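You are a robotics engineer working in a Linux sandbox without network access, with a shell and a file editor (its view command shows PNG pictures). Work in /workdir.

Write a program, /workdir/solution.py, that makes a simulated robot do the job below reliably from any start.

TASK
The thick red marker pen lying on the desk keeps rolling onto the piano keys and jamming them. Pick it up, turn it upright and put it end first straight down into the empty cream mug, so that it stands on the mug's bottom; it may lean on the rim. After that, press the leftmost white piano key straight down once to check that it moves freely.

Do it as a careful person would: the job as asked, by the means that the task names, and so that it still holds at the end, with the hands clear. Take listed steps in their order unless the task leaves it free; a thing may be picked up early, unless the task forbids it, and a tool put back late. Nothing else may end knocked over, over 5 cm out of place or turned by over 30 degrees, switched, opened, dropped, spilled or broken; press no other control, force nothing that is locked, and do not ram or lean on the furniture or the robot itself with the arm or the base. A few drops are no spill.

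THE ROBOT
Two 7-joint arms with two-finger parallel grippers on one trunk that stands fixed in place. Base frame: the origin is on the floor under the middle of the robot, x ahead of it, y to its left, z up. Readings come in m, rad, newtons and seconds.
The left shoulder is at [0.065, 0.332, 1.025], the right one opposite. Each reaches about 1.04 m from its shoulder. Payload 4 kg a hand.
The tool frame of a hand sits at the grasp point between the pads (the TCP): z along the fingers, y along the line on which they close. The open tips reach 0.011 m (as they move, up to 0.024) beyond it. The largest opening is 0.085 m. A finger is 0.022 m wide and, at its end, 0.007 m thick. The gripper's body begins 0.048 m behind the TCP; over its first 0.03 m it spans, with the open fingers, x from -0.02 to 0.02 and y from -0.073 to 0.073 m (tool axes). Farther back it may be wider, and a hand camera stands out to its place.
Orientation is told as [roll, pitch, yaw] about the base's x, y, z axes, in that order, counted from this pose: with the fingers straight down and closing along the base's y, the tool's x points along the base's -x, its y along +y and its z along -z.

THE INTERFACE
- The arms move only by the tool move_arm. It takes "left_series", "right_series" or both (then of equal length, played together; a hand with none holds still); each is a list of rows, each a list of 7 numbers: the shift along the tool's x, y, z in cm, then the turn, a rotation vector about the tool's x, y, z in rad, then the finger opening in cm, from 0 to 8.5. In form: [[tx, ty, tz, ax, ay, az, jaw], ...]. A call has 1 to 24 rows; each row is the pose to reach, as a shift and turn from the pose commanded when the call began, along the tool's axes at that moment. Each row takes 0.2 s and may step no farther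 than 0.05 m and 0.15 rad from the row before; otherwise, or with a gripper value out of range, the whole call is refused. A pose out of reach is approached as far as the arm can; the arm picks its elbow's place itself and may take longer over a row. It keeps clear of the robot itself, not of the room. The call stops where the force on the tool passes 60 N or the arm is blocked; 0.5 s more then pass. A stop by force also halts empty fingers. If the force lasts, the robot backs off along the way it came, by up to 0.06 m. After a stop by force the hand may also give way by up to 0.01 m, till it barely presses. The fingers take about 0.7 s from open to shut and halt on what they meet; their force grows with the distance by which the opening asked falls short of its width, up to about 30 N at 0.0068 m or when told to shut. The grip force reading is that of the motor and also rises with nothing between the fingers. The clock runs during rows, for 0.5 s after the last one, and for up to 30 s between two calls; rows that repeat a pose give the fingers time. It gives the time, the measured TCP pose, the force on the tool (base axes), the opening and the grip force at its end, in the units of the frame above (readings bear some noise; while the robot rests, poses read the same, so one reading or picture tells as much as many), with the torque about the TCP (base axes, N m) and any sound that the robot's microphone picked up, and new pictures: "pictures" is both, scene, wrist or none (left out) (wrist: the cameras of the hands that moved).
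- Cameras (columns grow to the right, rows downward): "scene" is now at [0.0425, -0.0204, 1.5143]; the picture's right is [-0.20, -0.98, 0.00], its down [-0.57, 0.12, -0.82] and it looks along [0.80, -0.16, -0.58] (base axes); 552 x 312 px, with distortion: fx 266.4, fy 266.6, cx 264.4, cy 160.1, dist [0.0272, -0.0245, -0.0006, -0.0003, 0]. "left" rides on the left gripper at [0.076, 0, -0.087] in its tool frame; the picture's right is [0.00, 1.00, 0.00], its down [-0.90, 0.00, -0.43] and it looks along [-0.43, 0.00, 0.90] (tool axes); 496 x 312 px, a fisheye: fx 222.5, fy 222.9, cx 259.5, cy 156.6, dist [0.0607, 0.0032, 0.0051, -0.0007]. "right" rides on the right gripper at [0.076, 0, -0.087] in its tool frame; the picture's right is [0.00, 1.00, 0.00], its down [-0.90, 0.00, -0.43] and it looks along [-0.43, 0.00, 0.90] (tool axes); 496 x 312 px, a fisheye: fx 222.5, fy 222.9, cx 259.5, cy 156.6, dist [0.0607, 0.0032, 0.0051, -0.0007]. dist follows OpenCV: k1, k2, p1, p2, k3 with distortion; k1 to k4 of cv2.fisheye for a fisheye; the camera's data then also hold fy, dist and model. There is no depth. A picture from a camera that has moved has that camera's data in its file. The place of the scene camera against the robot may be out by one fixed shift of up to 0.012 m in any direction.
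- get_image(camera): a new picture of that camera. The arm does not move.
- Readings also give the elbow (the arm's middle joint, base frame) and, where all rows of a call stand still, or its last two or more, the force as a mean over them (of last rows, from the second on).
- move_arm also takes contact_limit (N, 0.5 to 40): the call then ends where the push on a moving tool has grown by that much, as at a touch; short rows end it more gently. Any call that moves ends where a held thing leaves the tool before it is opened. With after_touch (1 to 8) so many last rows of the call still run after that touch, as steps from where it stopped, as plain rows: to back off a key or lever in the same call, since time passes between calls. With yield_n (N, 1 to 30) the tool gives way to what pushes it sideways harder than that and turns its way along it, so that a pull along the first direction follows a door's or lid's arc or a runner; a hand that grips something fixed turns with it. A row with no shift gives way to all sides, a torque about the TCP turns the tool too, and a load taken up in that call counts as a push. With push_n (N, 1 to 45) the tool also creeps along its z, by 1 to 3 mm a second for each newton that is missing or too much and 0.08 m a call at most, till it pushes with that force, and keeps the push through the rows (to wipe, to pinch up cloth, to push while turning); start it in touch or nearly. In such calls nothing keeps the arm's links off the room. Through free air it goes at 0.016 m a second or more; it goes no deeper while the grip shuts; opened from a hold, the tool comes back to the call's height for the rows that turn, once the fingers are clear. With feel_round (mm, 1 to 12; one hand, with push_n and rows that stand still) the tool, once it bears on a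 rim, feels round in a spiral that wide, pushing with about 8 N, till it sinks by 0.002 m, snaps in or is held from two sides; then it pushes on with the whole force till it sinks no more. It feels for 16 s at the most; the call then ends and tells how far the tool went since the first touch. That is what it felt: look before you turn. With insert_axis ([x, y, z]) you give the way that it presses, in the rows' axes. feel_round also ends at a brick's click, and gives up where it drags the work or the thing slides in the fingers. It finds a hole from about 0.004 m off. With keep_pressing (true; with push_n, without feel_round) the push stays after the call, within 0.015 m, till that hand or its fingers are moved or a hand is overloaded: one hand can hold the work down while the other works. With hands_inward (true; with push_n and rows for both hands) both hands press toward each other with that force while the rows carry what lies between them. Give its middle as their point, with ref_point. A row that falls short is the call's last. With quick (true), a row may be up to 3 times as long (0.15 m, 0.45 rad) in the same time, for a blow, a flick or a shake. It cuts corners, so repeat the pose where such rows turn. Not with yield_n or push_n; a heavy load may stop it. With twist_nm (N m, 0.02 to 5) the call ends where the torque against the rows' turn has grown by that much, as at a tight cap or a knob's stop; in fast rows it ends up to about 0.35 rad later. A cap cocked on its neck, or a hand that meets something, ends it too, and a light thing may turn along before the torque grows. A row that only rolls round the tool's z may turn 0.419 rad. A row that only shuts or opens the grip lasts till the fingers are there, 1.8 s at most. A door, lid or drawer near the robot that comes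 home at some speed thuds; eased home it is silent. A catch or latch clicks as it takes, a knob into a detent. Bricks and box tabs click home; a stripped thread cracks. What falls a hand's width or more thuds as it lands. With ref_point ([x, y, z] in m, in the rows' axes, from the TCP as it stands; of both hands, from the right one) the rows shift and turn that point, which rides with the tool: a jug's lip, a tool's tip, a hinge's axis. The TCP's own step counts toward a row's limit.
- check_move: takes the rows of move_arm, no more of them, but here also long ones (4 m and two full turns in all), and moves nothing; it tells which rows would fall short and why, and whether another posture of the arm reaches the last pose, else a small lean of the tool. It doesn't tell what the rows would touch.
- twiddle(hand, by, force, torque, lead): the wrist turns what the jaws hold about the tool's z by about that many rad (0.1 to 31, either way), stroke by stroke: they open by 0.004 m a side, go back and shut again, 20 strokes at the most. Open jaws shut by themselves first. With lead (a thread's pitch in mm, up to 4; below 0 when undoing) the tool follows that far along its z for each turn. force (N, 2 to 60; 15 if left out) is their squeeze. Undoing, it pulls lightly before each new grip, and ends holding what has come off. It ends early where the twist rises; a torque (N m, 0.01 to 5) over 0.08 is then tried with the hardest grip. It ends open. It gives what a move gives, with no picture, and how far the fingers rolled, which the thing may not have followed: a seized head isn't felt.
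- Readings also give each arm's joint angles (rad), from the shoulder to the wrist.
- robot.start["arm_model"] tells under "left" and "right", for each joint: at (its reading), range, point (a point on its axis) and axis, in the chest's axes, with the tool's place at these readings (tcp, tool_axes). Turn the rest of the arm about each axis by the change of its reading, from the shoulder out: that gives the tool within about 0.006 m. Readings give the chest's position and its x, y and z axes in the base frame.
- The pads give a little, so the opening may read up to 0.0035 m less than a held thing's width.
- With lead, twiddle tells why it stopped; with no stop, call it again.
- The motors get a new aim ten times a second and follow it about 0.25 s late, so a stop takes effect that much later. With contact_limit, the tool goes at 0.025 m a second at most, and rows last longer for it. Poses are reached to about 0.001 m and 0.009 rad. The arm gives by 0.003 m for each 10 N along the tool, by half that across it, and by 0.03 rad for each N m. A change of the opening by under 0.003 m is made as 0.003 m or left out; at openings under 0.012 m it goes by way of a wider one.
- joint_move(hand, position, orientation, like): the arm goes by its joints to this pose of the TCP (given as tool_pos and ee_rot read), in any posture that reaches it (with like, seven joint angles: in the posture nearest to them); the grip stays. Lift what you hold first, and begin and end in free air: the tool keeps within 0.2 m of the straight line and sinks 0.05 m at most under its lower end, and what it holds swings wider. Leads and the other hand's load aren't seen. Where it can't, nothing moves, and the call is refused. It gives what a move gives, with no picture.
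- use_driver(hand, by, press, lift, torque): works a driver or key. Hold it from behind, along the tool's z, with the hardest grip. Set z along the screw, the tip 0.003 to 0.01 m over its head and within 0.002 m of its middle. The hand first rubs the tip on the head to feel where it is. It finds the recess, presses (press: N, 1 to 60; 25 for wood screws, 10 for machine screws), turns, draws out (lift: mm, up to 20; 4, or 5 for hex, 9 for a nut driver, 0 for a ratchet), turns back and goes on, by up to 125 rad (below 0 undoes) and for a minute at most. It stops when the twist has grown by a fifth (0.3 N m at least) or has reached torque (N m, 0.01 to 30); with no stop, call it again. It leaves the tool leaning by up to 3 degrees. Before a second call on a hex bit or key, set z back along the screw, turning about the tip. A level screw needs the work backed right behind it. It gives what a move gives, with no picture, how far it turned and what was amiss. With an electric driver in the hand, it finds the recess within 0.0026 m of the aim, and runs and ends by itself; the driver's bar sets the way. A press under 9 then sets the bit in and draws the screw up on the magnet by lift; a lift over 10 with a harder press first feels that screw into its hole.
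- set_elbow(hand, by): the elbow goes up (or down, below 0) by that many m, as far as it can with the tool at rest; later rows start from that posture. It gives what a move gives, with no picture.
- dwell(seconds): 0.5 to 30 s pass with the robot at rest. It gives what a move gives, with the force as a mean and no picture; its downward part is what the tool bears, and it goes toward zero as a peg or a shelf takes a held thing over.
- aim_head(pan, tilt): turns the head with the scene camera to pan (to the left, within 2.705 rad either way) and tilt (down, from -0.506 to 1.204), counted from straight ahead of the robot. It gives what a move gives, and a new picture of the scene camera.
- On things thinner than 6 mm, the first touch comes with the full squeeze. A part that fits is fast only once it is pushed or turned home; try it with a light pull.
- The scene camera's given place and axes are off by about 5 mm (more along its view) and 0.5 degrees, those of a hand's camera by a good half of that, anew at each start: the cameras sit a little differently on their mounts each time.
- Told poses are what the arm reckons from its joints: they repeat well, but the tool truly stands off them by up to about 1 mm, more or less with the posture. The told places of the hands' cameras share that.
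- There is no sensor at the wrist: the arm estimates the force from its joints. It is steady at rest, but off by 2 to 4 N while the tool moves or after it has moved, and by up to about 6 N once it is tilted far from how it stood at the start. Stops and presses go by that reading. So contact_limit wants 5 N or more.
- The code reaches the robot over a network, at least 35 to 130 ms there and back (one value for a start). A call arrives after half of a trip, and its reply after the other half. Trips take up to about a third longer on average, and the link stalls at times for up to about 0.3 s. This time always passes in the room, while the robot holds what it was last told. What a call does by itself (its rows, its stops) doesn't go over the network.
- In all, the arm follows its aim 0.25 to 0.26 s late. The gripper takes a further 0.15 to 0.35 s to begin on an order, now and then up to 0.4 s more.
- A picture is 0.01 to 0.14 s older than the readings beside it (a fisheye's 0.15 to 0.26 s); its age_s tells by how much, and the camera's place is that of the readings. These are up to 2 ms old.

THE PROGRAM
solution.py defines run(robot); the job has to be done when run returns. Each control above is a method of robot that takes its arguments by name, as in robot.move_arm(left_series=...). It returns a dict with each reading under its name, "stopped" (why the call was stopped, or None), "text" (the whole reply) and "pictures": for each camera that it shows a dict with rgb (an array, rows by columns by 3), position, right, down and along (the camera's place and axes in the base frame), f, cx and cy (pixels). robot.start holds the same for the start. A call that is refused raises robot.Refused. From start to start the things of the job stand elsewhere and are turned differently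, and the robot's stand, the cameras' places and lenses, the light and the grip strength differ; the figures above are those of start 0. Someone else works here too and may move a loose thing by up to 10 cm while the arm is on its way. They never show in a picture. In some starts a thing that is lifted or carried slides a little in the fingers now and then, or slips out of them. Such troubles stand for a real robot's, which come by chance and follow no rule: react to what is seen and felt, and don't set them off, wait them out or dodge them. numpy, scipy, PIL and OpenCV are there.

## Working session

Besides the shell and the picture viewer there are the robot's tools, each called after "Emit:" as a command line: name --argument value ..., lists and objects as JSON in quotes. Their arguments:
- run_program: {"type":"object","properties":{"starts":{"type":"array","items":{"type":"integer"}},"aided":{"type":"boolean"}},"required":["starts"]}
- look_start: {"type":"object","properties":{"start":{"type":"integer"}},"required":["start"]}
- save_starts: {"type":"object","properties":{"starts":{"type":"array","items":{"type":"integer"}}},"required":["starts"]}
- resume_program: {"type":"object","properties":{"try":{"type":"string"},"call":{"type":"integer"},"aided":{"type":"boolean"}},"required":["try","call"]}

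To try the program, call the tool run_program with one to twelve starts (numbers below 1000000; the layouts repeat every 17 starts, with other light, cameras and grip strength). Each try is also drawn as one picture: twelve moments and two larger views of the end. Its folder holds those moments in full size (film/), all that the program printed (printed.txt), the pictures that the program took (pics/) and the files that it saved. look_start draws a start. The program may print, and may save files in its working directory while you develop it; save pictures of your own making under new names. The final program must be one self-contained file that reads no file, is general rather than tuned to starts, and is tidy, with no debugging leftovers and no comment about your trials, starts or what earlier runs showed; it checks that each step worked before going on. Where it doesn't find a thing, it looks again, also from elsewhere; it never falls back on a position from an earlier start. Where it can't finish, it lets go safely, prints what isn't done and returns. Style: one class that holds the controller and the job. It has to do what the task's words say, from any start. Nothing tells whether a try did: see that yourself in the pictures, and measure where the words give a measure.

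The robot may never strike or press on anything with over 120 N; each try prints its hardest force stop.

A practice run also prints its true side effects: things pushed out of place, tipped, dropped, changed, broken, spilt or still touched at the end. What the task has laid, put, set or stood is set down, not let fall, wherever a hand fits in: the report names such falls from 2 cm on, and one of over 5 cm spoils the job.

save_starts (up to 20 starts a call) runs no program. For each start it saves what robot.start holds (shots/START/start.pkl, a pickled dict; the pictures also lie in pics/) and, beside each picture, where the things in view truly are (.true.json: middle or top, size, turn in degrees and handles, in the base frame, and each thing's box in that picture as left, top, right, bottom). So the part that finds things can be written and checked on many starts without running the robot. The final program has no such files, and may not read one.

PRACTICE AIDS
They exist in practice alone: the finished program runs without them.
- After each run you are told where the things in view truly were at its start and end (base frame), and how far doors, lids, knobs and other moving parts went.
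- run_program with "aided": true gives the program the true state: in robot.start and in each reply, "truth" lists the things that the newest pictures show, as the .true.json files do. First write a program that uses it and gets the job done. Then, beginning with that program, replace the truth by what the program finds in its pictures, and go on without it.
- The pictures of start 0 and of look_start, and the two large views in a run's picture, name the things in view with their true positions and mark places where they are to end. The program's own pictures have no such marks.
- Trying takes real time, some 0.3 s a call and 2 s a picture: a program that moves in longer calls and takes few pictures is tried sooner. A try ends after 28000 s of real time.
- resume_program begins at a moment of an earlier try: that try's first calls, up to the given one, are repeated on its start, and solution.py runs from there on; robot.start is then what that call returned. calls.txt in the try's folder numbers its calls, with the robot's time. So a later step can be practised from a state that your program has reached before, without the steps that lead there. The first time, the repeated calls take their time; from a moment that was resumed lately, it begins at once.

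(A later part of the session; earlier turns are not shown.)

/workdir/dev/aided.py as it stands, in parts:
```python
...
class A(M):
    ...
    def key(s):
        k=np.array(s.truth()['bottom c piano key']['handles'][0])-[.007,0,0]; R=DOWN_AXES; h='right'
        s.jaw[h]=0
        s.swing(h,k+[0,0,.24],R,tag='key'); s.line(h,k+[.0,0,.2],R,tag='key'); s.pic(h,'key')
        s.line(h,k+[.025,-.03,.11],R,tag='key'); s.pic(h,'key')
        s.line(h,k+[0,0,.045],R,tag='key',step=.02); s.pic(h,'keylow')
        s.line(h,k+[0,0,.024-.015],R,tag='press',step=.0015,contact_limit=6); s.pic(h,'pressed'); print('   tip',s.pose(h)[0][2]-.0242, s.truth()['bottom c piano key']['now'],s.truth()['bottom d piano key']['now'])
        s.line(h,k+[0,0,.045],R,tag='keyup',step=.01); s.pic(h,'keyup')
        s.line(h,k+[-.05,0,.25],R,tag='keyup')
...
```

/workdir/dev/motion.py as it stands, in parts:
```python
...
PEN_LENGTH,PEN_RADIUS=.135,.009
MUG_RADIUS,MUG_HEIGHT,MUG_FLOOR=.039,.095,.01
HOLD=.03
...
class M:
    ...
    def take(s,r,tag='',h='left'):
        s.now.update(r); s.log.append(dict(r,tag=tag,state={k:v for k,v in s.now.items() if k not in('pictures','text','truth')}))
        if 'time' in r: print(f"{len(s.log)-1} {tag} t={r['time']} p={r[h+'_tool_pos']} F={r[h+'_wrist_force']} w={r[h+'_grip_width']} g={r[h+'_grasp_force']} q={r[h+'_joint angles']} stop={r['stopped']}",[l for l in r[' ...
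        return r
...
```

View /workdir/pics/z.png

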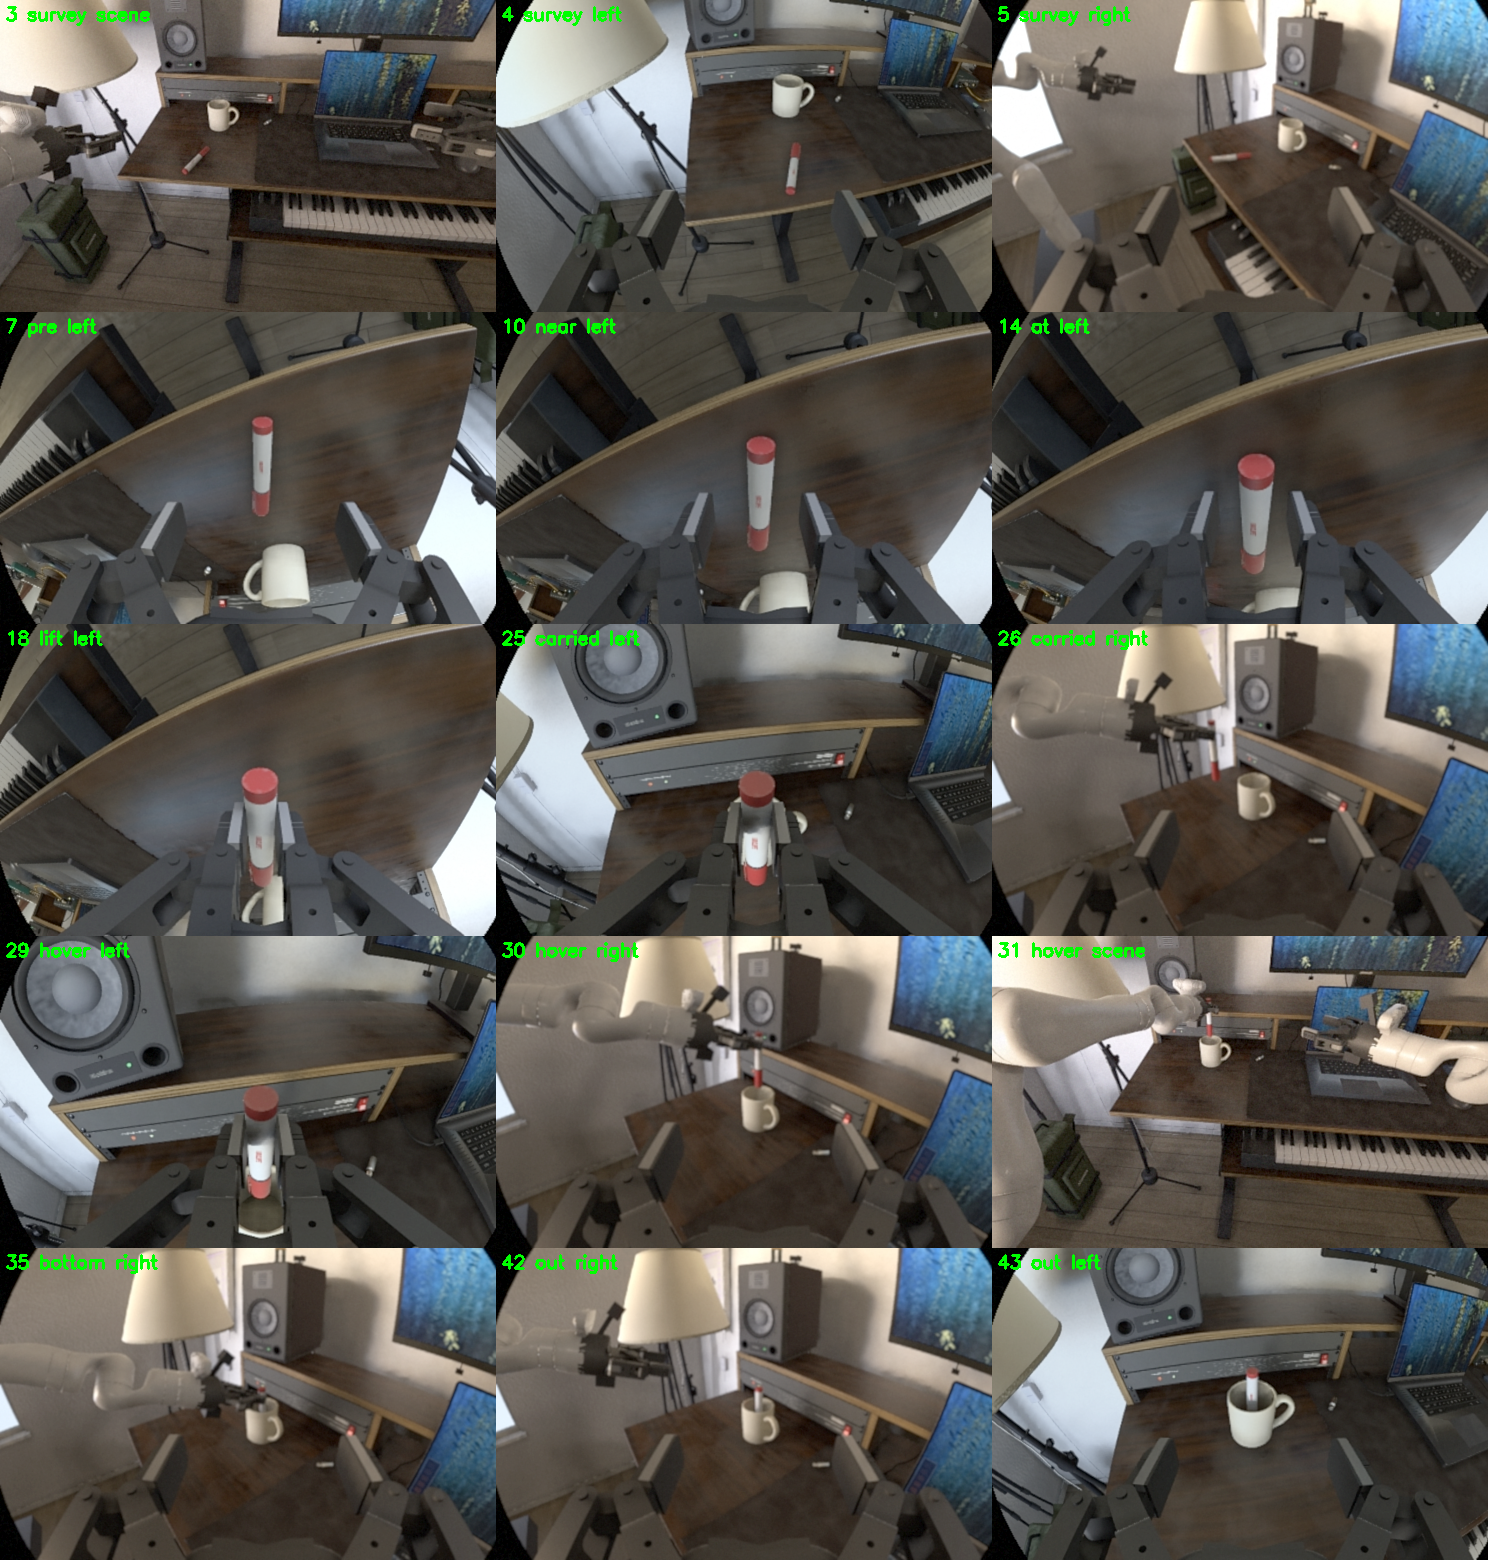

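```bash
cd /workdir; sed -i 's/MUG_FLOOR=.039,.095,.01/MUG_FLOOR=.039,.095,.0065/' dev/motion.py; sed -i "s/k+\[0,0,.024-.015\],R,tag='press',step=.0015/k+[0,0,.024-.02],R,tag='press',step=.0018/" dev/aided.py; sed -i "s/if 'time' in r: print/if 'time' in r and 1: print/" dev/motion.py
```

```text
(no output)
```

Emit:
run_program --starts '[1,2,3,4,5,6,13,15]' --aided true

```text
start 1: the program ran to its end; ended at 205 s after 127 calls; force stops 0; side effects: none; picture: runs/005_start1/film.png
truly, at the start (base frame, m): marker pen middle [0.648, 0.085, 0.939], turned 142.0 degrees; mug middle [0.858, 0.137, 0.977], turned 8.0 degrees; bottom c piano key middle [0.474, -0.082, 0.869], turned to -0.0 degrees (shut 0.0, open 4.0); bottom f piano key middle [0.473, -0.152, 0.869], turned to -0.0 degrees (shut 0.0, open 4.0); bottom e piano key middle [0.474, -0.133, 0.869], turned to -0.0 degrees (shut 0.0, open 4.0); bottom g piano key middle [0.472, -0.177, 0.869], turned to -0.0 degrees (shut 0.0, open 4.0); bottom d piano key middle [0.474, -0.107, 0.869], turned to -0.0 degrees (shut 0.0, open 4.0); bottom a piano key middle [0.472, -0.202, 0.869], turned to -0.0 degrees (shut 0.0, open 4.0); bottom f sharp piano key middle [0.51, -0.163, 0.878], turned to -0.0 degrees (shut 0.0, open 4.0); bottom d sharp piano key middle [0.51, -0.121, 0.878], turned to -0.0 degrees (shut 0.0, open 4.0); bottom g sharp piano key middle [0.51, -0.189, 0.878], turned to -0.0 degrees (shut 0.0, open 4.0); bottom b piano key middle [0.473, -0.227, 0.869], turned to -0.0 degrees (shut 0.0, open 4.0); bottom c sharp piano key middle [0.51, -0.093, 0.878], turned to -0.0 degrees (shut 0.0, open 4.0); bottom a sharp piano key middle [0.51, -0.216, 0.878], turned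 to -0.0 degrees (shut 0.0, open 4.0); low c piano key middle [0.474, -0.246, 0.869], turned to -0.0 degrees (shut 0.0, open 4.0); modulation wheel middle [0.498, -0.039, 0.874], turned to 0.0 degrees (shut 0.0, open 40.0)
truly, at the end (base frame, m): marker pen middle [0.835, 0.137, 1.004], turned -140.0 degrees; mug middle [0.858, 0.137, 0.977], turned 8.0 degrees; bottom c piano key middle [0.474, -0.082, 0.869], turned to -0.0 degrees (shut 0.0, open 4.0); bottom d piano key middle [0.474, -0.107, 0.869], turned to -0.0 degrees (shut 0.0, open 4.0); bottom e piano key middle [0.474, -0.133, 0.869], turned to -0.0 degrees (shut 0.0, open 4.0); bottom c sharp piano key middle [0.51, -0.093, 0.878], turned to -0.0 degrees (shut 0.0, open 4.0); bottom f piano key middle [0.473, -0.152, 0.869], turned to -0.0 degrees (shut 0.0, open 4.0); modulation wheel middle [0.498, -0.039, 0.874], turned to 0.0 degrees (shut 0.0, open 40.0); bottom d sharp piano key middle [0.51, -0.121, 0.878], turned to -0.0 degrees (shut 0.0, open 4.0); bottom g piano key middle [0.472, -0.177, 0.869], turned to -0.0 degrees (shut 0.0, open 4.0); pitch wheel middle [0.498, -0.004, 0.874], turned to 0.0 degrees (shut 0.0, open 40.0); bottom f sharp piano key middle [0.51, -0.163, 0.878], turned to -0.0 degrees (shut 0.0, open 4.0); bottom a piano key middle [0.472, -0.202, 0.869], turned to -0.0 degrees (shut 0.0, open 4.0); bottom g sharp piano key middle [0.51, -0.189, 0.878], turned to -0.0 degrees (shut 0.0, open 4.0); bottom b piano key middle [0.473, -0.227, 0.869], turned to -0.0 degrees (shut 0.0, open 4.0); bottom a sharp piano key middle [0.51, -0.216, 0.878], turned to -0.0 degrees (shut 0.0, open 4.0)
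truly, parts that move: bottom c piano key turns from 0 (shut) to 4 (open) degrees: -0 at the start, -0 to 3.7 on the way, -0 at the end; bottom f piano key turns from 0 (shut) to 4 (open) degrees: -0 at the start, -0 to -0 on the way, -0 at the end; bottom e piano key turns from 0 (shut) to 4 (open) degrees: -0 at the start, -0 to -0 on the way, -0 at the end; bottom g piano key turns from 0 (shut) to 4 (open) degrees: -0 at the start, -0 to -0 on the way, -0 at the end; bottom d piano key turns from 0 (shut) to 4 (open) degrees: -0 at the start, -0 to -0 on the way, -0 at the end; bottom a piano key turns from 0 (shut) to 4 (open) degrees: -0 at the start, -0 to -0 on the way, -0 at the end; bottom f sharp piano key turns from 0 (shut) to 4 (open) degrees: -0 at the start, -0 to -0 on the way, -0 at the end; bottom d sharp piano key turns from 0 (shut) to 4 (open) degrees: -0 at the start, -0 to -0 on the way, -0 at the end

start 2: the program ran to its end; ended at 105 s after 69 calls; force stops 0; side effects: none; picture: runs/005_start2/film.png
truly, at the start (base frame, m): marker pen middle [0.62, 0.213, 0.939], turned -92.0 degrees; mug middle [0.98, 0.173, 0.977], turned -123.0 degrees; bottom c piano key middle [0.574, -0.032, 0.869], turned to -0.0 degrees (shut 0.0, open 4.0); bottom d piano key middle [0.574, -0.057, 0.869], turned to -0.0 degrees (shut 0.0, open 4.0); bottom e piano key middle [0.574, -0.083, 0.869], turned to -0.0 degrees (shut 0.0, open 4.0); bottom f piano key middle [0.573, -0.102, 0.869], turned to -0.0 degrees (shut 0.0, open 4.0); bottom g piano key middle [0.572, -0.127, 0.869], turned to -0.0 degrees (shut 0.0, open 4.0); bottom a piano key middle [0.572, -0.152, 0.869], turned to -0.0 degrees (shut 0.0, open 4.0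); bottom c sharp piano key middle [0.61, -0.043, 0.878], turned to -0.0 degrees (shut 0.0, open 4.0); bottom d sharp piano key middle [0.61, -0.071, 0.878], turned to -0.0 degrees (shut 0.0, open 4.0); modulation wheel middle [0.598, 0.011, 0.874], turned to 0.0 degrees (shut 0.0, open 40.0); bottom f sharp piano key middle [0.61, -0.113, 0.878], turned to -0.0 degrees (shut 0.0, open 4.0); bottom b piano key middle [0.573, -0.177, 0.869], turned to -0.0 degrees (shut 0.0, open 4.0); bottom g sharp piano key middle [0.61, -0.139, 0.878], turned to -0.0 degrees (shut 0.0, open 4.0); pitch wheel middle [0.598, 0.046, 0.874], turned to 0.0 degrees (shut 0.0, open 40.0); low c piano key middle [0.574, -0.196, 0.869], turned to -0.0 degrees (shut 0.0, open 4.0)
truly, at the end (base frame, m): marker pen middle [0.991, 0.187, 1.004], turned -174.0 degrees; mug middle [0.98, 0.173, 0.977], turned -123.0 degrees; bottom c piano key middle [0.574, -0.032, 0.869], turned to -0.0 degrees (shut 0.0, open 4.0); bottom d piano key middle [0.574, -0.057, 0.869], turned to -0.0 degrees (shut 0.0, open 4.0); bottom e piano key middle [0.574, -0.083, 0.869], turned to -0.0 degrees (shut 0.0, open 4.0); bottom c sharp piano key middle [0.61, -0.043, 0.878], turned to -0.0 degrees (shut 0.0, open 4.0); bottom f piano key middle [0.573, -0.102, 0.869], turned to -0.0 degrees (shut 0.0, open 4.0); modulation wheel middle [0.598, 0.011, 0.874], turned to 0.0 degrees (shut 0.0, open 40.0); bottom d sharp piano key middle [0.61, -0.071, 0.878], turned to -0.0 degrees (shut 0.0, open 4.0); bottom g piano key middle [0.573, -0.127, 0.869], turned to -0.0 degrees (shut 0.0, open 4.0); pitch wheel middle [0.598, 0.046, 0.874], turned to 0.0 degrees (shut 0.0, open 40.0); bottom f sharp piano key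 middle [0.61, -0.113, 0.878], turned to -0.0 degrees (shut 0.0, open 4.0); bottom a piano key middle [0.572, -0.152, 0.869], turned to -0.0 degrees (shut 0.0, open 4.0); bottom g sharp piano key middle [0.61, -0.139, 0.878], turned to -0.0 degrees (shut 0.0, open 4.0); bottom b piano key middle [0.573, -0.177, 0.869], turned to -0.0 degrees (shut 0.0, open 4.0); bottom a sharp piano key middle [0.61, -0.166, 0.878], turned to -0.0 degrees (shut 0.0, open 4.0)
truly, parts that move: bottom c piano key turns from 0 (shut) to 4 (open) degrees: -0 at the start, -0 to 3.7 on the way, -0 at the end; bottom d piano key turns from 0 (shut) to 4 (open) degrees: -0 at the start, -0 to -0 on the way, -0 at the end; bottom e piano key turns from 0 (shut) to 4 (open) degrees: -0 at the start, -0 to -0 on the way, -0 at the end; bottom f piano key turns from 0 (shut) to 4 (open) degrees: -0 at the start, -0 to -0 on the way, -0 at the end; bottom g piano key turns from 0 (shut) to 4 (open) degrees: -0 at the start, -0 to -0 on the way, -0 at the end; bottom a piano key turns from 0 (shut) to 4 (open) degrees: -0 at the start, -0 to -0 on the way, -0 at the end; bottom c sharp piano key turns from 0 (shut) to 4 (open) degrees: -0 at the start, -0 to -0 on the way, -0 at the end; bottom d sharp piano key turns from 0 (shut) to 4 (open) degrees: -0 at the start, -0 to -0 on the way, -0 at the end

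start 3: the program ran to its end; ended at 96 s after 59 calls; force stops 0; side effects: none; picture: runs/005_start3/film.png
truly, at the start (base frame, m): marker pen middle [0.652, 0.088, 0.939], turned -40.0 degrees; mug middle [0.876, 0.111, 0.977], turned 179.0 degrees; bottom c piano key middle [0.524, -0.132, 0.869], turned to -0.0 degrees (shut 0.0, open 4.0); bottom d piano key middle [0.524, -0.157, 0.869], turned to -0.0 degrees (shut 0.0, open 4.0); bottom e piano key middle [0.524, -0.183, 0.869], turned to -0.0 degrees (shut 0.0, open 4.0); bottom f piano key middle [0.523, -0.202, 0.869], turned to -0.0 degrees (shut 0.0, open 4.0); bottom g piano key middle [0.522, -0.227, 0.869], turned to -0.0 degrees (shut 0.0, open 4.0); bottom c sharp piano key middle [0.56, -0.143, 0.878], turned to -0.0 degrees (shut 0.0, open 4.0); bottom d sharp piano key middle [0.56, -0.171, 0.878], turned to -0.0 degrees (shut 0.0, open 4.0); bottom a piano key middle [0.522, -0.252, 0.869], turned to -0.0 degrees (shut 0.0, open 4.0); modulation wheel middle [0.548, -0.089, 0.874], turned to 0.0 degrees (shut 0.0, open 40.0); bottom f sharp piano key middle [0.56, -0.213, 0.878], turned to -0.0 degrees (shut 0.0, open 4.0); bottom b piano key middle [0.523, -0.277, 0.869], turned to -0.0 degrees (shut 0.0, open 4.0); pitch wheel middle [0.548, -0.054, 0.874], turned to 0.0 degrees (shut 0.0, open 40.0); bottom g sharp piano key middle [0.56, -0.239, 0.878], turned to -0.0 degrees (shut 0.0, open 4.0); low c piano key middle [0.524, -0.296, 0.869], turned to -0.0 degrees (shut 0.0, open 4.0)
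truly, at the end (base frame, m): marker pen middle [0.895, 0.113, 1.004], turned -20.0 degrees; mug middle [0.876, 0.111, 0.977], turned 179.0 degrees; bottom c piano key middle [0.524, -0.132, 0.869], turned to -0.0 degrees (shut 0.0, open 4.0); bottom d piano key middle [0.524, -0.157, 0.869], turned to -0.0 degrees (shut 0.0, open 4.0); bottom e piano key middle [0.524, -0.183, 0.869], turned to -0.0 degrees (shut 0.0, open 4.0); bottom c sharp piano key middle [0.56, -0.143, 0.878], turned to -0.0 degrees (shut 0.0, open 4.0); bottom f piano key middle [0.523, -0.202, 0.869], turned to -0.0 degrees (shut 0.0, open 4.0); bottom d sharp piano key middle [0.56, -0.171, 0.878], turned to -0.0 degrees (shut 0.0, open 4.0); modulation wheel middle [0.548, -0.089, 0.874], turned to 0.0 degrees (shut 0.0, open 40.0); bottom g piano key middle [0.522, -0.227, 0.869], turned to -0.0 degrees (shut 0.0, open 4.0); pitch wheel middle [0.548, -0.054, 0.874], turned to 0.0 degrees (shut 0.0, open 40.0); bottom f sharp piano key middle [0.56, -0.213, 0.878], turned to -0.0 degrees (shut 0.0, open 4.0); bottom a piano key middle [0.522, -0.252, 0.869], turned to -0.0 degrees (shut 0.0, open 4.0); bottom g sharp piano key middle [0.56, -0.239, 0.878], turned to -0.0 degrees (shut 0.0, open 4.0); bottom b piano key middle [0.523, -0.277, 0.869], turned to -0.0 degrees (shut 0.0, open 4.0); bottom a sharp piano key middle [0.56, -0.266, 0.878], turned to -0.0 degrees (shut 0.0, open 4.0)
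truly, parts that move: bottom c piano key turns from 0 (shut) to 4 (open) degrees: -0 at the start, -0 to 3.7 on the way, -0 at the end; bottom d piano key turns from 0 (shut) to 4 (open) degrees: -0 at the start, -0 to -0 on the way, -0 at the end; bottom e piano key turns from 0 (shut) to 4 (open) degrees: -0 at the start, -0 to -0 on the way, -0 at the end; bottom f piano key turns from 0 (shut) to 4 (open) degrees: -0 at the start, -0 to -0 on the way, -0 at the end; bottom g piano key turns from 0 (shut) to 4 (open) degrees: -0 at the start, -0 to -0 on the way, -0 at the end; bottom c sharp piano key turns from 0 (shut) to 4 (open) degrees: -0 at the start, -0 to -0 on the way, -0 at the end; bottom d sharp piano key turns from 0 (shut) to 4 (open) degrees: -0 at the start, -0 to -0 on the way, -0 at the end; bottom a piano key turns from 0 (shut) to 4 (open) degrees: -0 at the start, -0 to -0 on the way, -0 at the end

start 4: the program ran to its end; ended at 118 s after 69 calls; force stops 0; side effects: none; picture: runs/005_start4/film.png
truly, at the start (base frame, m): marker pen middle [0.716, 0.104, 0.939], turned -72.0 degrees; mug middle [0.824, 0.164, 0.977], turned 85.0 degrees; bottom c piano key middle [0.524, -0.082, 0.869], turned to -0.0 degrees (shut 0.0, open 4.0); bottom f piano key middle [0.523, -0.152, 0.869], turned to -0.0 degrees (shut 0.0, open 4.0); bottom e piano key middle [0.524, -0.133, 0.869], turned to -0.0 degrees (shut 0.0, open 4.0); bottom g piano key middle [0.522, -0.177, 0.869], turned to -0.0 degrees (shut 0.0, open 4.0); bottom d piano key middle [0.524, -0.107, 0.869], turned to -0.0 degrees (shut 0.0, open 4.0); bottom a piano key middle [0.522, -0.202, 0.869], turned to -0.0 degrees (shut 0.0, open 4.0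); bottom b piano key middle [0.523, -0.227, 0.869], turned to -0.0 degrees (shut 0.0, open 4.0); bottom f sharp piano key middle [0.56, -0.163, 0.878], turned to -0.0 degrees (shut 0.0, open 4.0); bottom d sharp piano key middle [0.56, -0.121, 0.878], turned to -0.0 degrees (shut 0.0, open 4.0); bottom g sharp piano key middle [0.56, -0.189, 0.878], turned to -0.0 degrees (shut 0.0, open 4.0); low c piano key middle [0.524, -0.246, 0.869], turned to -0.0 degrees (shut 0.0, open 4.0); bottom c sharp piano key middle [0.56, -0.093, 0.878], turned to -0.0 degrees (shut 0.0, open 4.0); bottom a sharp piano key middle [0.56, -0.216, 0.878], turned to -0.0 degrees (shut 0.0, open 4.0); low d piano key middle [0.524, -0.271, 0.869], turned to -0.0 degrees (shut 0.0, open 4.0)
truly, at the end (base frame, m): marker pen middle [0.822, 0.145, 1.004], turned -20.0 degrees; mug middle [0.824, 0.164, 0.977], turned 85.0 degrees; bottom c piano key middle [0.524, -0.082, 0.869], turned to -0.0 degrees (shut 0.0, open 4.0); bottom d piano key middle [0.524, -0.107, 0.869], turned to -0.0 degrees (shut 0.0, open 4.0); bottom e piano key middle [0.524, -0.133, 0.869], turned to -0.0 degrees (shut 0.0, open 4.0); bottom c sharp piano key middle [0.56, -0.093, 0.878], turned to -0.0 degrees (shut 0.0, open 4.0); bottom f piano key middle [0.523, -0.152, 0.869], turned to -0.0 degrees (shut 0.0, open 4.0); modulation wheel middle [0.548, -0.039, 0.874], turned to 0.0 degrees (shut 0.0, open 40.0); bottom d sharp piano key middle [0.56, -0.121, 0.878], turned to -0.0 degrees (shut 0.0, open 4.0); bottom g piano key middle [0.522, -0.177, 0.869], turned to -0.0 degrees (shut 0.0, open 4.0); pitch wheel middle [0.548, -0.004, 0.874], turned to 0.0 degrees (shut 0.0, open 40.0); bottom f sharp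 piano key middle [0.56, -0.163, 0.878], turned to -0.0 degrees (shut 0.0, open 4.0); bottom a piano key middle [0.522, -0.202, 0.869], turned to -0.0 degrees (shut 0.0, open 4.0); bottom g sharp piano key middle [0.56, -0.189, 0.878], turned to -0.0 degrees (shut 0.0, open 4.0); bottom b piano key middle [0.523, -0.227, 0.869], turned to -0.0 degrees (shut 0.0, open 4.0); bottom a sharp piano key middle [0.56, -0.216, 0.878], turned to -0.0 degrees (shut 0.0, open 4.0)
truly, parts that move: bottom c piano key turns from 0 (shut) to 4 (open) degrees: -0 at the start, -0 to 3.7 on the way, -0 at the end; bottom f piano key turns from 0 (shut) to 4 (open) degrees: -0 at the start, -0 to -0 on the way, -0 at the end; bottom e piano key turns from 0 (shut) to 4 (open) degrees: -0 at the start, -0 to -0 on the way, -0 at the end; bottom g piano key turns from 0 (shut) to 4 (open) degrees: -0 at the start, -0 to -0 on the way, -0 at the end; bottom d piano key turns from 0 (shut) to 4 (open) degrees: -0 at the start, -0 to -0 on the way, -0 at the end; bottom a piano key turns from 0 (shut) to 4 (open) degrees: -0 at the start, -0 to -0 on the way, -0 at the end; bottom b piano key turns from 0 (shut) to 4 (open) degrees: -0 at the start, -0 to -0 on the way, -0 at the end; bottom f sharp piano key turns from 0 (shut) to 4 (open) degrees: -0 at the start, -0 to -0 on the way, -0 at the end

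start 5: the program ran to its end; ended at 113 s after 80 calls; force stops 0; side effects: none; picture: runs/005_start5/film.png
truly, at the start (base frame, m): marker pen middle [0.642, 0.168, 0.939], turned -109.0 degrees; mug middle [0.792, 0.18, 0.977], turned -25.0 degrees; bottom c piano key middle [0.474, -0.082, 0.869], turned to -0.0 degrees (shut 0.0, open 4.0); bottom d piano key middle [0.474, -0.107, 0.869], turned to -0.0 degrees (shut 0.0, open 4.0); modulation wheel middle [0.498, -0.039, 0.874], turned to 0.0 degrees (shut 0.0, open 40.0); bottom c sharp piano key middle [0.51, -0.093, 0.878], turned to -0.0 degrees (shut 0.0, open 4.0); bottom e piano key middle [0.474, -0.133, 0.869], turned to -0.0 degrees (shut 0.0, open 4.0); pitch wheel middle [0.498, -0.004, 0.874], turned to 0.0 degrees (shut 0.0, open 40.0); bottom d sharp piano key middle [0.51, -0.121, 0.878], turned to -0.0 degrees (shut 0.0, open 4.0); bottom f piano key middle [0.473, -0.152, 0.869], turned to -0.0 degrees (shut 0.0, open 4.0); bottom f sharp piano key middle [0.51, -0.163, 0.878], turned to -0.0 degrees (shut 0.0, open 4.0); bottom g piano key middle [0.472, -0.177, 0.869], turned to -0.0 degrees (shut 0.0, open 4.0); bottom g sharp piano key middle [0.51, -0.189, 0.878], turned to -0.0 degrees (shut 0.0, open 4.0); bottom a piano key middle [0.472, -0.202, 0.869], turned to -0.0 degrees (shut 0.0, open 4.0); bottom a sharp piano key middle [0.51, -0.216, 0.878], turned to -0.0 degrees (shut 0.0, open 4.0); bottom b piano key middle [0.473, -0.227, 0.869], turned to -0.0 degrees (shut 0.0, open 4.0)
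truly, at the end (base frame, m): marker pen middle [0.782, 0.186, 1.004], turned -11.0 degrees; mug middle [0.792, 0.18, 0.977], turned -25.0 degrees; bottom c piano key middle [0.474, -0.082, 0.869], turned to -0.0 degrees (shut 0.0, open 4.0); bottom d piano key middle [0.474, -0.107, 0.869], turned to -0.0 degrees (shut 0.0, open 4.0); bottom e piano key middle [0.474, -0.133, 0.869], turned to -0.0 degrees (shut 0.0, open 4.0); bottom c sharp piano key middle [0.51, -0.093, 0.878], turned to -0.0 degrees (shut 0.0, open 4.0); bottom f piano key middle [0.473, -0.152, 0.869], turned to -0.0 degrees (shut 0.0, open 4.0); modulation wheel middle [0.498, -0.039, 0.874], turned to 0.0 degrees (shut 0.0, open 40.0); bottom d sharp piano key middle [0.51, -0.121, 0.878], turned to -0.0 degrees (shut 0.0, open 4.0); bottom g piano key middle [0.472, -0.177, 0.869], turned to -0.0 degrees (shut 0.0, open 4.0); pitch wheel middle [0.498, -0.004, 0.874], turned to 0.0 degrees (shut 0.0, open 40.0); bottom f sharp piano key middle [0.51, -0.163, 0.878], turned to -0.0 degrees (shut 0.0, open 4.0); bottom a piano key middle [0.472, -0.202, 0.869], turned to -0.0 degrees (shut 0.0, open 4.0); bottom g sharp piano key middle [0.51, -0.189, 0.878], turned to -0.0 degrees (shut 0.0, open 4.0); bottom b piano key middle [0.473, -0.227, 0.869], turned to -0.0 degrees (shut 0.0, open 4.0); bottom a sharp piano key middle [0.51, -0.216, 0.878], turned to -0.0 degrees (shut 0.0, open 4.0)
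truly, parts that move: bottom c piano key turns from 0 (shut) to 4 (open) degrees: -0 at the start, -0 to 3.7 on the way, -0 at the end; bottom d piano key turns from 0 (shut) to 4 (open) degrees: -0 at the start, -0 to -0 on the way, -0 at the end; modulation wheel turns from 0 (shut) to 40 (open) degrees: 0 at the start, 0 to 0 on the way, 0 at the end; bottom c sharp piano key turns from 0 (shut) to 4 (open) degrees: -0 at the start, -0 to -0 on the way, -0 at the end; bottom e piano key turns from 0 (shut) to 4 (open) degrees: -0 at the start, -0 to -0 on the way, -0 at the end; pitch wheel turns from 0 (shut) to 40 (open) degrees: 0 at the start, 0 to 0 on the way, 0 at the end; bottom d sharp piano key turns from 0 (shut) to 4 (open) degrees: -0 at the start, -0 to -0 on the way, -0 at the end; bottom f piano key turns from 0 (shut) to 4 (open) degrees: -0 at the start, -0 to -0 on the way, -0 at the end

start 6: the program ran to its end; ended at 98 s after 69 calls; force stops 0; side effects: none; picture: runs/005_start6/film.png
truly, at the start (base frame, m): marker pen middle [0.603, 0.102, 0.939], turned 62.0 degrees; mug middle [0.838, 0.101, 0.977], turned 25.0 degrees; bottom c piano key middle [0.524, -0.132, 0.869], turned to -0.0 degrees (shut 0.0, open 4.0); bottom d piano key middle [0.524, -0.157, 0.869], turned to -0.0 degrees (shut 0.0, open 4.0); bottom e piano key middle [0.524, -0.183, 0.869], turned to -0.0 degrees (shut 0.0, open 4.0); modulation wheel middle [0.548, -0.089, 0.874], turned to 0.0 degrees (shut 0.0, open 40.0); bottom f piano key middle [0.523, -0.202, 0.869], turned to -0.0 degrees (shut 0.0, open 4.0); bottom c sharp piano key middle [0.56, -0.143, 0.878], turned to -0.0 degrees (shut 0.0, open 4.0); pitch wheel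 middle [0.548, -0.054, 0.874], turned to 0.0 degrees (shut 0.0, open 40.0); bottom d sharp piano key middle [0.56, -0.171, 0.878], turned to -0.0 degrees (shut 0.0, open 4.0); bottom g piano key middle [0.522, -0.227, 0.869], turned to -0.0 degrees (shut 0.0, open 4.0); bottom f sharp piano key middle [0.56, -0.213, 0.878], turned to -0.0 degrees (shut 0.0, open 4.0); bottom a piano key middle [0.522, -0.252, 0.869], turned to -0.0 degrees (shut 0.0, open 4.0); bottom g sharp piano key middle [0.56, -0.239, 0.878], turned to -0.0 degrees (shut 0.0, open 4.0); bottom b piano key middle [0.523, -0.277, 0.869], turned to -0.0 degrees (shut 0.0, open 4.0); bottom a sharp piano key middle [0.56, -0.266, 0.878], turned to -0.0 degrees (shut 0.0, open 4.0)
truly, at the end (base frame, m): marker pen middle [0.82, 0.093, 1.004], turned -23.0 degrees; mug middle [0.838, 0.101, 0.977], turned 25.0 degrees; bottom c piano key middle [0.524, -0.132, 0.869], turned to -0.0 degrees (shut 0.0, open 4.0); bottom d piano key middle [0.524, -0.157, 0.869], turned to -0.0 degrees (shut 0.0, open 4.0); bottom e piano key middle [0.524, -0.183, 0.869], turned to -0.0 degrees (shut 0.0, open 4.0); bottom c sharp piano key middle [0.56, -0.143, 0.878], turned to -0.0 degrees (shut 0.0, open 4.0); bottom f piano key middle [0.523, -0.202, 0.869], turned to -0.0 degrees (shut 0.0, open 4.0); modulation wheel middle [0.548, -0.089, 0.874], turned to 0.0 degrees (shut 0.0, open 40.0); bottom d sharp piano key middle [0.56, -0.171, 0.878], turned to -0.0 degrees (shut 0.0, open 4.0); bottom g piano key middle [0.522, -0.227, 0.869], turned to -0.0 degrees (shut 0.0, open 4.0); pitch wheel middle [0.548, -0.054, 0.874], turned to 0.0 degrees (shut 0.0, open 40.0); bottom f sharp piano key middle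 [0.56, -0.213, 0.878], turned to -0.0 degrees (shut 0.0, open 4.0); bottom a piano key middle [0.522, -0.252, 0.869], turned to -0.0 degrees (shut 0.0, open 4.0); bottom g sharp piano key middle [0.56, -0.239, 0.878], turned to -0.0 degrees (shut 0.0, open 4.0); bottom b piano key middle [0.523, -0.277, 0.869], turned to -0.0 degrees (shut 0.0, open 4.0); bottom a sharp piano key middle [0.56, -0.266, 0.878], turned to -0.0 degrees (shut 0.0, open 4.0)
truly, parts that move: bottom c piano key turns from 0 (shut) to 4 (open) degrees: -0 at the start, -0 to 3.7 on the way, -0 at the end; bottom d piano key turns from 0 (shut) to 4 (open) degrees: -0 at the start, -0 to -0 on the way, -0 at the end; bottom e piano key turns from 0 (shut) to 4 (open) degrees: -0 at the start, -0 to -0 on the way, -0 at the end; modulation wheel turns from 0 (shut) to 40 (open) degrees: 0 at the start, 0 to 0 on the way, 0 at the end; bottom f piano key turns from 0 (shut) to 4 (open) degrees: -0 at the start, -0 to -0 on the way, -0 at the end; bottom c sharp piano key turns from 0 (shut) to 4 (open) degrees: -0 at the start, -0 to -0 on the way, -0 at the end; pitch wheel turns from 0 (shut) to 40 (open) degrees: 0 at the start, 0 to 0 on the way, 0 at the end; bottom d sharp piano key turns from 0 (shut) to 4 (open) degrees: -0 at the start, -0 to -0 on the way, -0 at the end

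start 13: the program ran to its end; ended at 110 s after 69 calls; force stops 0; side effects: none; picture: runs/005_start13/film.png
truly, at the start (base frame, m): marker pen middle [0.572, 0.093, 0.939], turned -99.0 degrees; mug middle [0.857, 0.088, 0.977], turned -125.0 degrees; bottom c piano key middle [0.524, -0.132, 0.869], turned to -0.0 degrees (shut 0.0, open 4.0); bottom d piano key middle [0.524, -0.157, 0.869], turned to -0.0 degrees (shut 0.0, open 4.0); bottom e piano key middle [0.524, -0.183, 0.869], turned to -0.0 degrees (shut 0.0, open 4.0); bottom f piano key middle [0.523, -0.202, 0.869], turned to -0.0 degrees (shut 0.0, open 4.0); bottom g piano key middle [0.522, -0.227, 0.869], turned to -0.0 degrees (shut 0.0, open 4.0); bottom a piano key middle [0.522, -0.252, 0.869], turned to -0.0 degrees (shut 0.0, open 4.0); bottom d sharp piano key middle [0.56, -0.171, 0.878], turned to -0.0 degrees (shut 0.0, open 4.0); bottom c sharp piano key middle [0.56, -0.143, 0.878], turned to -0.0 degrees (shut 0.0, open 4.0); bottom f sharp piano key middle [0.56, -0.213, 0.878], turned to -0.0 degrees (shut 0.0, open 4.0); modulation wheel middle [0.548, -0.089, 0.874], turned to 0.0 degrees (shut 0.0, open 40.0); bottom b piano key middle [0.523, -0.277, 0.869], turned to -0.0 degrees (shut 0.0, open 4.0); bottom g sharp piano key middle [0.56, -0.239, 0.878], turned to -0.0 degrees (shut 0.0, open 4.0); low c piano key middle [0.524, -0.296, 0.869], turned to -0.0 degrees (shut 0.0, open 4.0); pitch wheel middle [0.548, -0.054, 0.874], turned to 0.0 degrees (shut 0.0, open 40.0)
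truly, at the end (base frame, m): marker pen middle [0.867, 0.104, 1.004], turned 120.0 degrees; mug middle [0.857, 0.088, 0.977], turned -125.0 degrees; bottom c piano key middle [0.524, -0.132, 0.869], turned to -0.0 degrees (shut 0.0, open 4.0); bottom d piano key middle [0.524, -0.157, 0.869], turned to -0.0 degrees (shut 0.0, open 4.0); bottom e piano key middle [0.524, -0.183, 0.869], turned to -0.0 degrees (shut 0.0, open 4.0); bottom c sharp piano key middle [0.56, -0.143, 0.878], turned to -0.0 degrees (shut 0.0, open 4.0); bottom f piano key middle [0.523, -0.202, 0.869], turned to -0.0 degrees (shut 0.0, open 4.0); modulation wheel middle [0.548, -0.089, 0.874], turned to 0.0 degrees (shut 0.0, open 40.0); bottom d sharp piano key middle [0.56, -0.171, 0.878], turned to -0.0 degrees (shut 0.0, open 4.0); bottom g piano key middle [0.522, -0.227, 0.869], turned to -0.0 degrees (shut 0.0, open 4.0); pitch wheel middle [0.548, -0.054, 0.874], turned to 0.0 degrees (shut 0.0, open 40.0); bottom f sharp piano key middle [0.56, -0.213, 0.878], turned to -0.0 degrees (shut 0.0, open 4.0); bottom a piano key middle [0.522, -0.252, 0.869], turned to -0.0 degrees (shut 0.0, open 4.0); bottom g sharp piano key middle [0.56, -0.239, 0.878], turned to -0.0 degrees (shut 0.0, open 4.0); bottom b piano key middle [0.523, -0.277, 0.869], turned to -0.0 degrees (shut 0.0, open 4.0); bottom a sharp piano key middle [0.56, -0.266, 0.878], turned to -0.0 degrees (shut 0.0, open 4.0)
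truly, parts that move: bottom c piano key turns from 0 (shut) to 4 (open) degrees: -0 at the start, -0 to 3.7 on the way, -0 at the end; bottom d piano key turns from 0 (shut) to 4 (open) degrees: -0 at the start, -0 to -0 on the way, -0 at the end; bottom e piano key turns from 0 (shut) to 4 (open) degrees: -0 at the start, -0 to -0 on the way, -0 at the end; bottom f piano key turns from 0 (shut) to 4 (open) degrees: -0 at the start, -0 to -0 on the way, -0 at the end; bottom g piano key turns from 0 (shut) to 4 (open) degrees: -0 at the start, -0 to -0 on the way, -0 at the end; bottom a piano key turns from 0 (shut) to 4 (open) degrees: -0 at the start, -0 to -0 on the way, -0 at the end; bottom d sharp piano key turns from 0 (shut) to 4 (open) degrees: -0 at the start, -0 to -0 on the way, -0 at the end; bottom c sharp piano key turns from 0 (shut) to 4 (open) degrees: -0 at the start, -0 to -0 on the way, -0 at the end

start 15: the program ran to its end; ended at 135 s after 80 calls; force stops 0; side effects: none; picture: runs/005_start15/film.png
truly, at the start (base frame, m): marker pen middle [0.851, 0.221, 0.939], turned -14.0 degrees; mug middle [0.808, 0.11, 0.977], turned -112.0 degrees; bottom c piano key middle [0.574, -0.082, 0.869], turned to -0.0 degrees (shut 0.0, open 4.0); bottom f piano key middle [0.573, -0.152, 0.869], turned to -0.0 degrees (shut 0.0, open 4.0); bottom e piano key middle [0.574, -0.133, 0.869], turned to -0.0 degrees (shut 0.0, open 4.0); bottom d piano key middle [0.574, -0.107, 0.869], turned to -0.0 degrees (shut 0.0, open 4.0); bottom g piano key middle [0.572, -0.177, 0.869], turned to -0.0 degrees (shut 0.0, open 4.0); bottom a piano key middle [0.572, -0.202, 0.869], turned to -0.0 degrees (shut 0.0, open 4.0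); bottom b piano key middle [0.573, -0.227, 0.869], turned to -0.0 degrees (shut 0.0, open 4.0); bottom d sharp piano key middle [0.61, -0.121, 0.878], turned to -0.0 degrees (shut 0.0, open 4.0); bottom f sharp piano key middle [0.61, -0.163, 0.878], turned to -0.0 degrees (shut 0.0, open 4.0); bottom c sharp piano key middle [0.61, -0.093, 0.878], turned to -0.0 degrees (shut 0.0, open 4.0); low c piano key middle [0.574, -0.246, 0.869], turned to -0.0 degrees (shut 0.0, open 4.0); bottom g sharp piano key middle [0.61, -0.189, 0.878], turned to -0.0 degrees (shut 0.0, open 4.0); modulation wheel middle [0.598, -0.039, 0.874], turned to 0.0 degrees (shut 0.0, open 40.0); bottom a sharp piano key middle [0.61, -0.216, 0.878], turned to -0.0 degrees (shut 0.0, open 4.0)
truly, at the end (base frame, m): marker pen middle [0.815, 0.13, 1.004], turned 143.0 degrees; mug middle [0.808, 0.11, 0.977], turned -112.0 degrees; bottom c piano key middle [0.574, -0.082, 0.869], turned to -0.0 degrees (shut 0.0, open 4.0); bottom d piano key middle [0.574, -0.107, 0.869], turned to -0.0 degrees (shut 0.0, open 4.0); bottom e piano key middle [0.574, -0.133, 0.869], turned to -0.0 degrees (shut 0.0, open 4.0); bottom c sharp piano key middle [0.61, -0.093, 0.878], turned to -0.0 degrees (shut 0.0, open 4.0); bottom f piano key middle [0.573, -0.152, 0.869], turned to -0.0 degrees (shut 0.0, open 4.0); bottom d sharp piano key middle [0.61, -0.121, 0.878], turned to -0.0 degrees (shut 0.0, open 4.0); modulation wheel middle [0.598, -0.039, 0.874], turned to 0.0 degrees (shut 0.0, open 40.0); bottom g piano key middle [0.572, -0.177, 0.869], turned to -0.0 degrees (shut 0.0, open 4.0); pitch wheel middle [0.598, -0.004, 0.874], turned to 0.0 degrees (shut 0.0, open 40.0); bottom f sharp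 piano key middle [0.61, -0.163, 0.878], turned to -0.0 degrees (shut 0.0, open 4.0); bottom a piano key middle [0.572, -0.202, 0.869], turned to -0.0 degrees (shut 0.0, open 4.0); bottom g sharp piano key middle [0.61, -0.189, 0.878], turned to -0.0 degrees (shut 0.0, open 4.0); bottom b piano key middle [0.573, -0.227, 0.869], turned to -0.0 degrees (shut 0.0, open 4.0); bottom a sharp piano key middle [0.61, -0.216, 0.878], turned to -0.0 degrees (shut 0.0, open 4.0)
truly, parts that move: bottom c piano key turns from 0 (shut) to 4 (open) degrees: -0 at the start, -0 to 3.7 on the way, -0 at the end; bottom f piano key turns from 0 (shut) to 4 (open) degrees: -0 at the start, -0 to -0 on the way, -0 at the end; bottom e piano key turns from 0 (shut) to 4 (open) degrees: -0 at the start, -0 to -0 on the way, -0 at the end; bottom d piano key turns from 0 (shut) to 4 (open) degrees: -0 at the start, -0 to -0 on the way, -0 at the end; bottom g piano key turns from 0 (shut) to 4 (open) degrees: -0 at the start, -0 to -0 on the way, -0 at the end; bottom a piano key turns from 0 (shut) to 4 (open) degrees: -0 at the start, -0 to -0 on the way, -0 at the end; bottom b piano key turns from 0 (shut) to 4 (open) degrees: -0 at the start, -0 to -0 on the way, -0 at the end; bottom d sharp piano key turns from 0 (shut) to 4 (open) degrees: -0 at the start, -0 to -0 on the way, -0 at the end
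```

```bash
cd /workdir/runs; for s in 1 2 3 4 5 6 13 15; do echo "== $s"; python - <<E
import re
last=None
for l in open('005_start$s/out.txt'):
    l=l.strip()
    if l.startswith('pen'):
        if l!=last and (tag in('pre','near','at','survey') or ($s==1 and tag in('lift','lift2','carry'))): print('  ',tag,l)
        last=l
    elif re.match(r'\d+ ',l):
        tag=l.split()[1]
        if ('stop=None []' not in l and 'changed by' not in l) : print(l[:20],l[l.find('w='):l.find('q=')],l[l.find('stop='):][:300])
        elif tag=='press': print(l[:75],'click' in l)
    elif l.startswith(('touch','bottom')): print(l,end=' ')
E
done
```

```text
== 1
   survey pen [0.648, 0.085, 0.939] 142.0 0 [0.93, 0.948] mug [0.858, 0.137, 0.977]
touch at [-0.0007  0.0007 -0.0034]    lift pen [0.648, 0.085, 0.98] 142.0 0 [0.971, 0.989] mug [0.858, 0.137, 0.977]
   lift2 pen [0.647, 0.084, 1.069] 142.0 0 [1.06, 1.078] mug [0.858, 0.137, 0.977]
23 carry t=41.3 p=[0 w=0.0 g=29.0  stop=stopped in row 12 (left hand): the held thing left the tool; the commanded pose is now the measured one ['heard: thud', 'stopped in row 12 (left hand): the held thing left the tool; the commanded pose is now the measured one']
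   carry pen [0.692, 0.092, 0.939] 111.0 18 [0.927, 0.95] mug [0.858, 0.137, 0.977]
touch at [-0.0001  0.0004 -0.0035]    lift pen [0.692, 0.093, 0.98] 111.0 17 [0.968, 0.991] mug [0.858, 0.137, 0.977]
45 lift2 t=77.2 p=[0 w=0.0 g=28.8  stop=stopped in row 5 (left hand): the held thing left the tool; the commanded pose is now the measured one ['stopped in row 5 (left hand): the held thing left the tool; the commanded pose is now the measured one']
   lift2 pen [0.669, 0.106, 0.94] 112.0 90 [0.929, 0.951] mug [0.858, 0.137, 0.977]
48 up t=78.9 p=[0.67 w=0.0852 g=0.1  stop=None ['left hand out of reach, approached as far as the arm can: row 4 (row 4: joint 4 at its end (1 is at the shoulder); short by 0.018 m and 0.0 rad)']
touch at [ 0.0003  0.0004 -0.0044] 64 lift t=113.4 p=[0 w=0.0 g=31.2  stop=stopped in row 5 (left hand): the held thing left the tool; the commanded pose is now the measured one ['stopped in row 5 (left hand): the held thing left the tool; the commanded pose is now the measured one']
   lift pen [0.659, 0.103, 0.939] 112.0 143 [0.925, 0.953] mug [0.858, 0.137, 0.977]
   lift2 pen [0.659, 0.103, 0.939] 112.0 144 [0.925, 0.953] mug [0.858, 0.137, 0.977]
69 up t=116.4 p=[0.6 w=0.0852 g=0.1  stop=None ['left hand out of reach, approached as far as the arm can: row 3 (row 3: joint 6 at its end (1 is at the shoulder); short by 0.013 m and 0.0 rad)']
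touch at [ 0.0005  0.0009 -0.0036]    lift pen [0.657, 0.103, 0.98] 111.0 140 [0.967, 0.994] mug [0.858, 0.137, 0.977]
   lift2 pen [0.658, 0.102, 1.07] 112.0 139 [1.056, 1.083] mug [0.858, 0.137, 0.977]
   carry pen [0.742, 0.161, 1.122] -85.0 90 [1.055, 1.19] mug [0.858, 0.137, 0.977]
bottom at [-0.0004 -0.0003  0.0001] 121 press t=201.7 p=[0.4301, -0.0838, 0.895] F=[-1.4, 0.5, 1.1] w=0.0 g=29. True
== 2
   survey pen [0.62, 0.213, 0.939] -92.0 0 [0.93, 0.948] mug [0.98, 0.173, 0.977]
   near pen [0.704, 0.195, 0.938] -93.0 163 [0.926, 0.951] mug [0.98, 0.173, 0.977]
11 up t=22.3 p=[0.61 w=0.0851 g=0.1  stop=None ['left hand out of reach, approached as far as the arm can: row 6 (row 6: joint 6 at its end (1 is at the shoulder); short by 0.025 m and 0.0 rad)']
touch at [ 0.0001 -0.0008 -0.0014] bottom at [-0.0008 -0.0004  0.0007] 63 press t=100.9 p=[0.5302, -0.0339, 0.8954] F=[-2.0, 0.7, 0.9] w=0.0 g=11. True
== 3
   survey pen [0.652, 0.088, 0.939] -40.0 0 [0.93, 0.948] mug [0.876, 0.111, 0.977]
touch at [-0.0001  0.0004 -0.0036] bottom at [-0.0009 -0.0005 -0.0002] 53 press t=91.2 p=[0.4808, -0.1338, 0.8952] F=[-0.2, 0.2, 0.0] w=0.0 g=32.0 True
== 4
   survey pen [0.716, 0.104, 0.939] -72.0 0 [0.93, 0.948] mug [0.824, 0.164, 0.977]
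   near pen [0.711, 0.184, 0.939] -69.0 0 [0.93, 0.948] mug [0.824, 0.164, 0.977]
touch at [-0.0002  0.0003 -0.0033] bottom at [-0.001   0.0006  0.0014] 63 press t=113.7 p=[0.4802, -0.0837, 0.8955] F=[-1.3, 0.0, 0.4] w=0.0 g=14. True
== 5
   survey pen [0.642, 0.168, 0.939] -109.0 0 [0.93, 0.948] mug [0.792, 0.18, 0.977]
touch at [ 0.0002 -0.0004 -0.0034] 19 lift2 t=30.2 p=[0 w=0.0 g=31.7  stop=stopped in row 5 (left hand): the held thing left the tool; the commanded pose is now the measured one ['stopped in row 5 (left hand): the held thing left the tool; the commanded pose is now the measured one']
22 up t=31.7 p=[0.62 w=0.085 g=0.2  stop=None ['left hand out of reach, approached as far as the arm can: row 2 (row 2: joint 6 at its end (1 is at the shoulder); short by 0.01 m and 0.0 rad)']
touch at [ 0.0004 -0.0004 -0.0035] bottom at [-0.001  -0.0002  0.0005] 74 press t=108.5 p=[0.43, -0.0838, 0.8951] F=[1.7, 0.3, -0.3] w=0.0 g=32.5  True
== 6
   survey pen [0.603, 0.102, 0.939] 62.0 0 [0.93, 0.948] mug [0.838, 0.101, 0.977]
   near pen [0.649, 0.127, 0.939] 60.0 0 [0.93, 0.948] mug [0.838, 0.101, 0.977]
11 up t=21.8 p=[0.57 w=0.0851 g=0.0  stop=None ['left hand out of reach, approached as far as the arm can: row 7 (row 7: joint 6 at its end (1 is at the shoulder); short by 0.01 m and 0.0 rad)']
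touch at [ 0.0008 -0.0008 -0.0031] bottom at [-0.0007  0.001   0.0005] 63 press t=94.7 p=[0.4805, -0.1338, 0.8945] F=[0.2, 0.4, 1.6] w=0.0 g=23.2  True
== 13
   survey pen [0.572, 0.093, 0.939] -99.0 0 [0.93, 0.948] mug [0.857, 0.088, 0.977]
   near pen [0.666, 0.059, 0.939] -93.0 151 [0.926, 0.953] mug [0.857, 0.088, 0.977]
11 up t=22.1 p=[0.56 w=0.0853 g=0.0  stop=None ['left hand out of reach, approached as far as the arm can: row 6 (row 6: joint 6 at its end (1 is at the shoulder); short by 0.026 m and 0.0 rad)']
touch at [ 0.0006  0.0002 -0.0029] bottom at [-0.0006  0.      0.0018] 63 press t=105.4 p=[0.4802, -0.134, 0.8953] F=[0.2, 0.3, 1.8] w=0.0 g=21.0  True
== 15
   survey pen [0.851, 0.221, 0.939] -14.0 0 [0.93, 0.948] mug [0.808, 0.11, 0.977]
touch at [-0.0003  0.0005 -0.0024] 19 lift2 t=37.6 p=[0 w=0.0 g=26.3  stop=stopped in row 5 (left hand): the held thing left the tool; the commanded pose is now the measured one ['stopped in row 5 (left hand): the held thing left the tool; the commanded pose is now the measured one']
touch at [-0.0003  0.0001 -0.0021] bottom at [-0.0003 -0.      0.0017] 74 press t=131.4 p=[0.5308, -0.084, 0.8944] F=[0.9, -0.1, 1.5] w=0.0 g=26.1 True
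```

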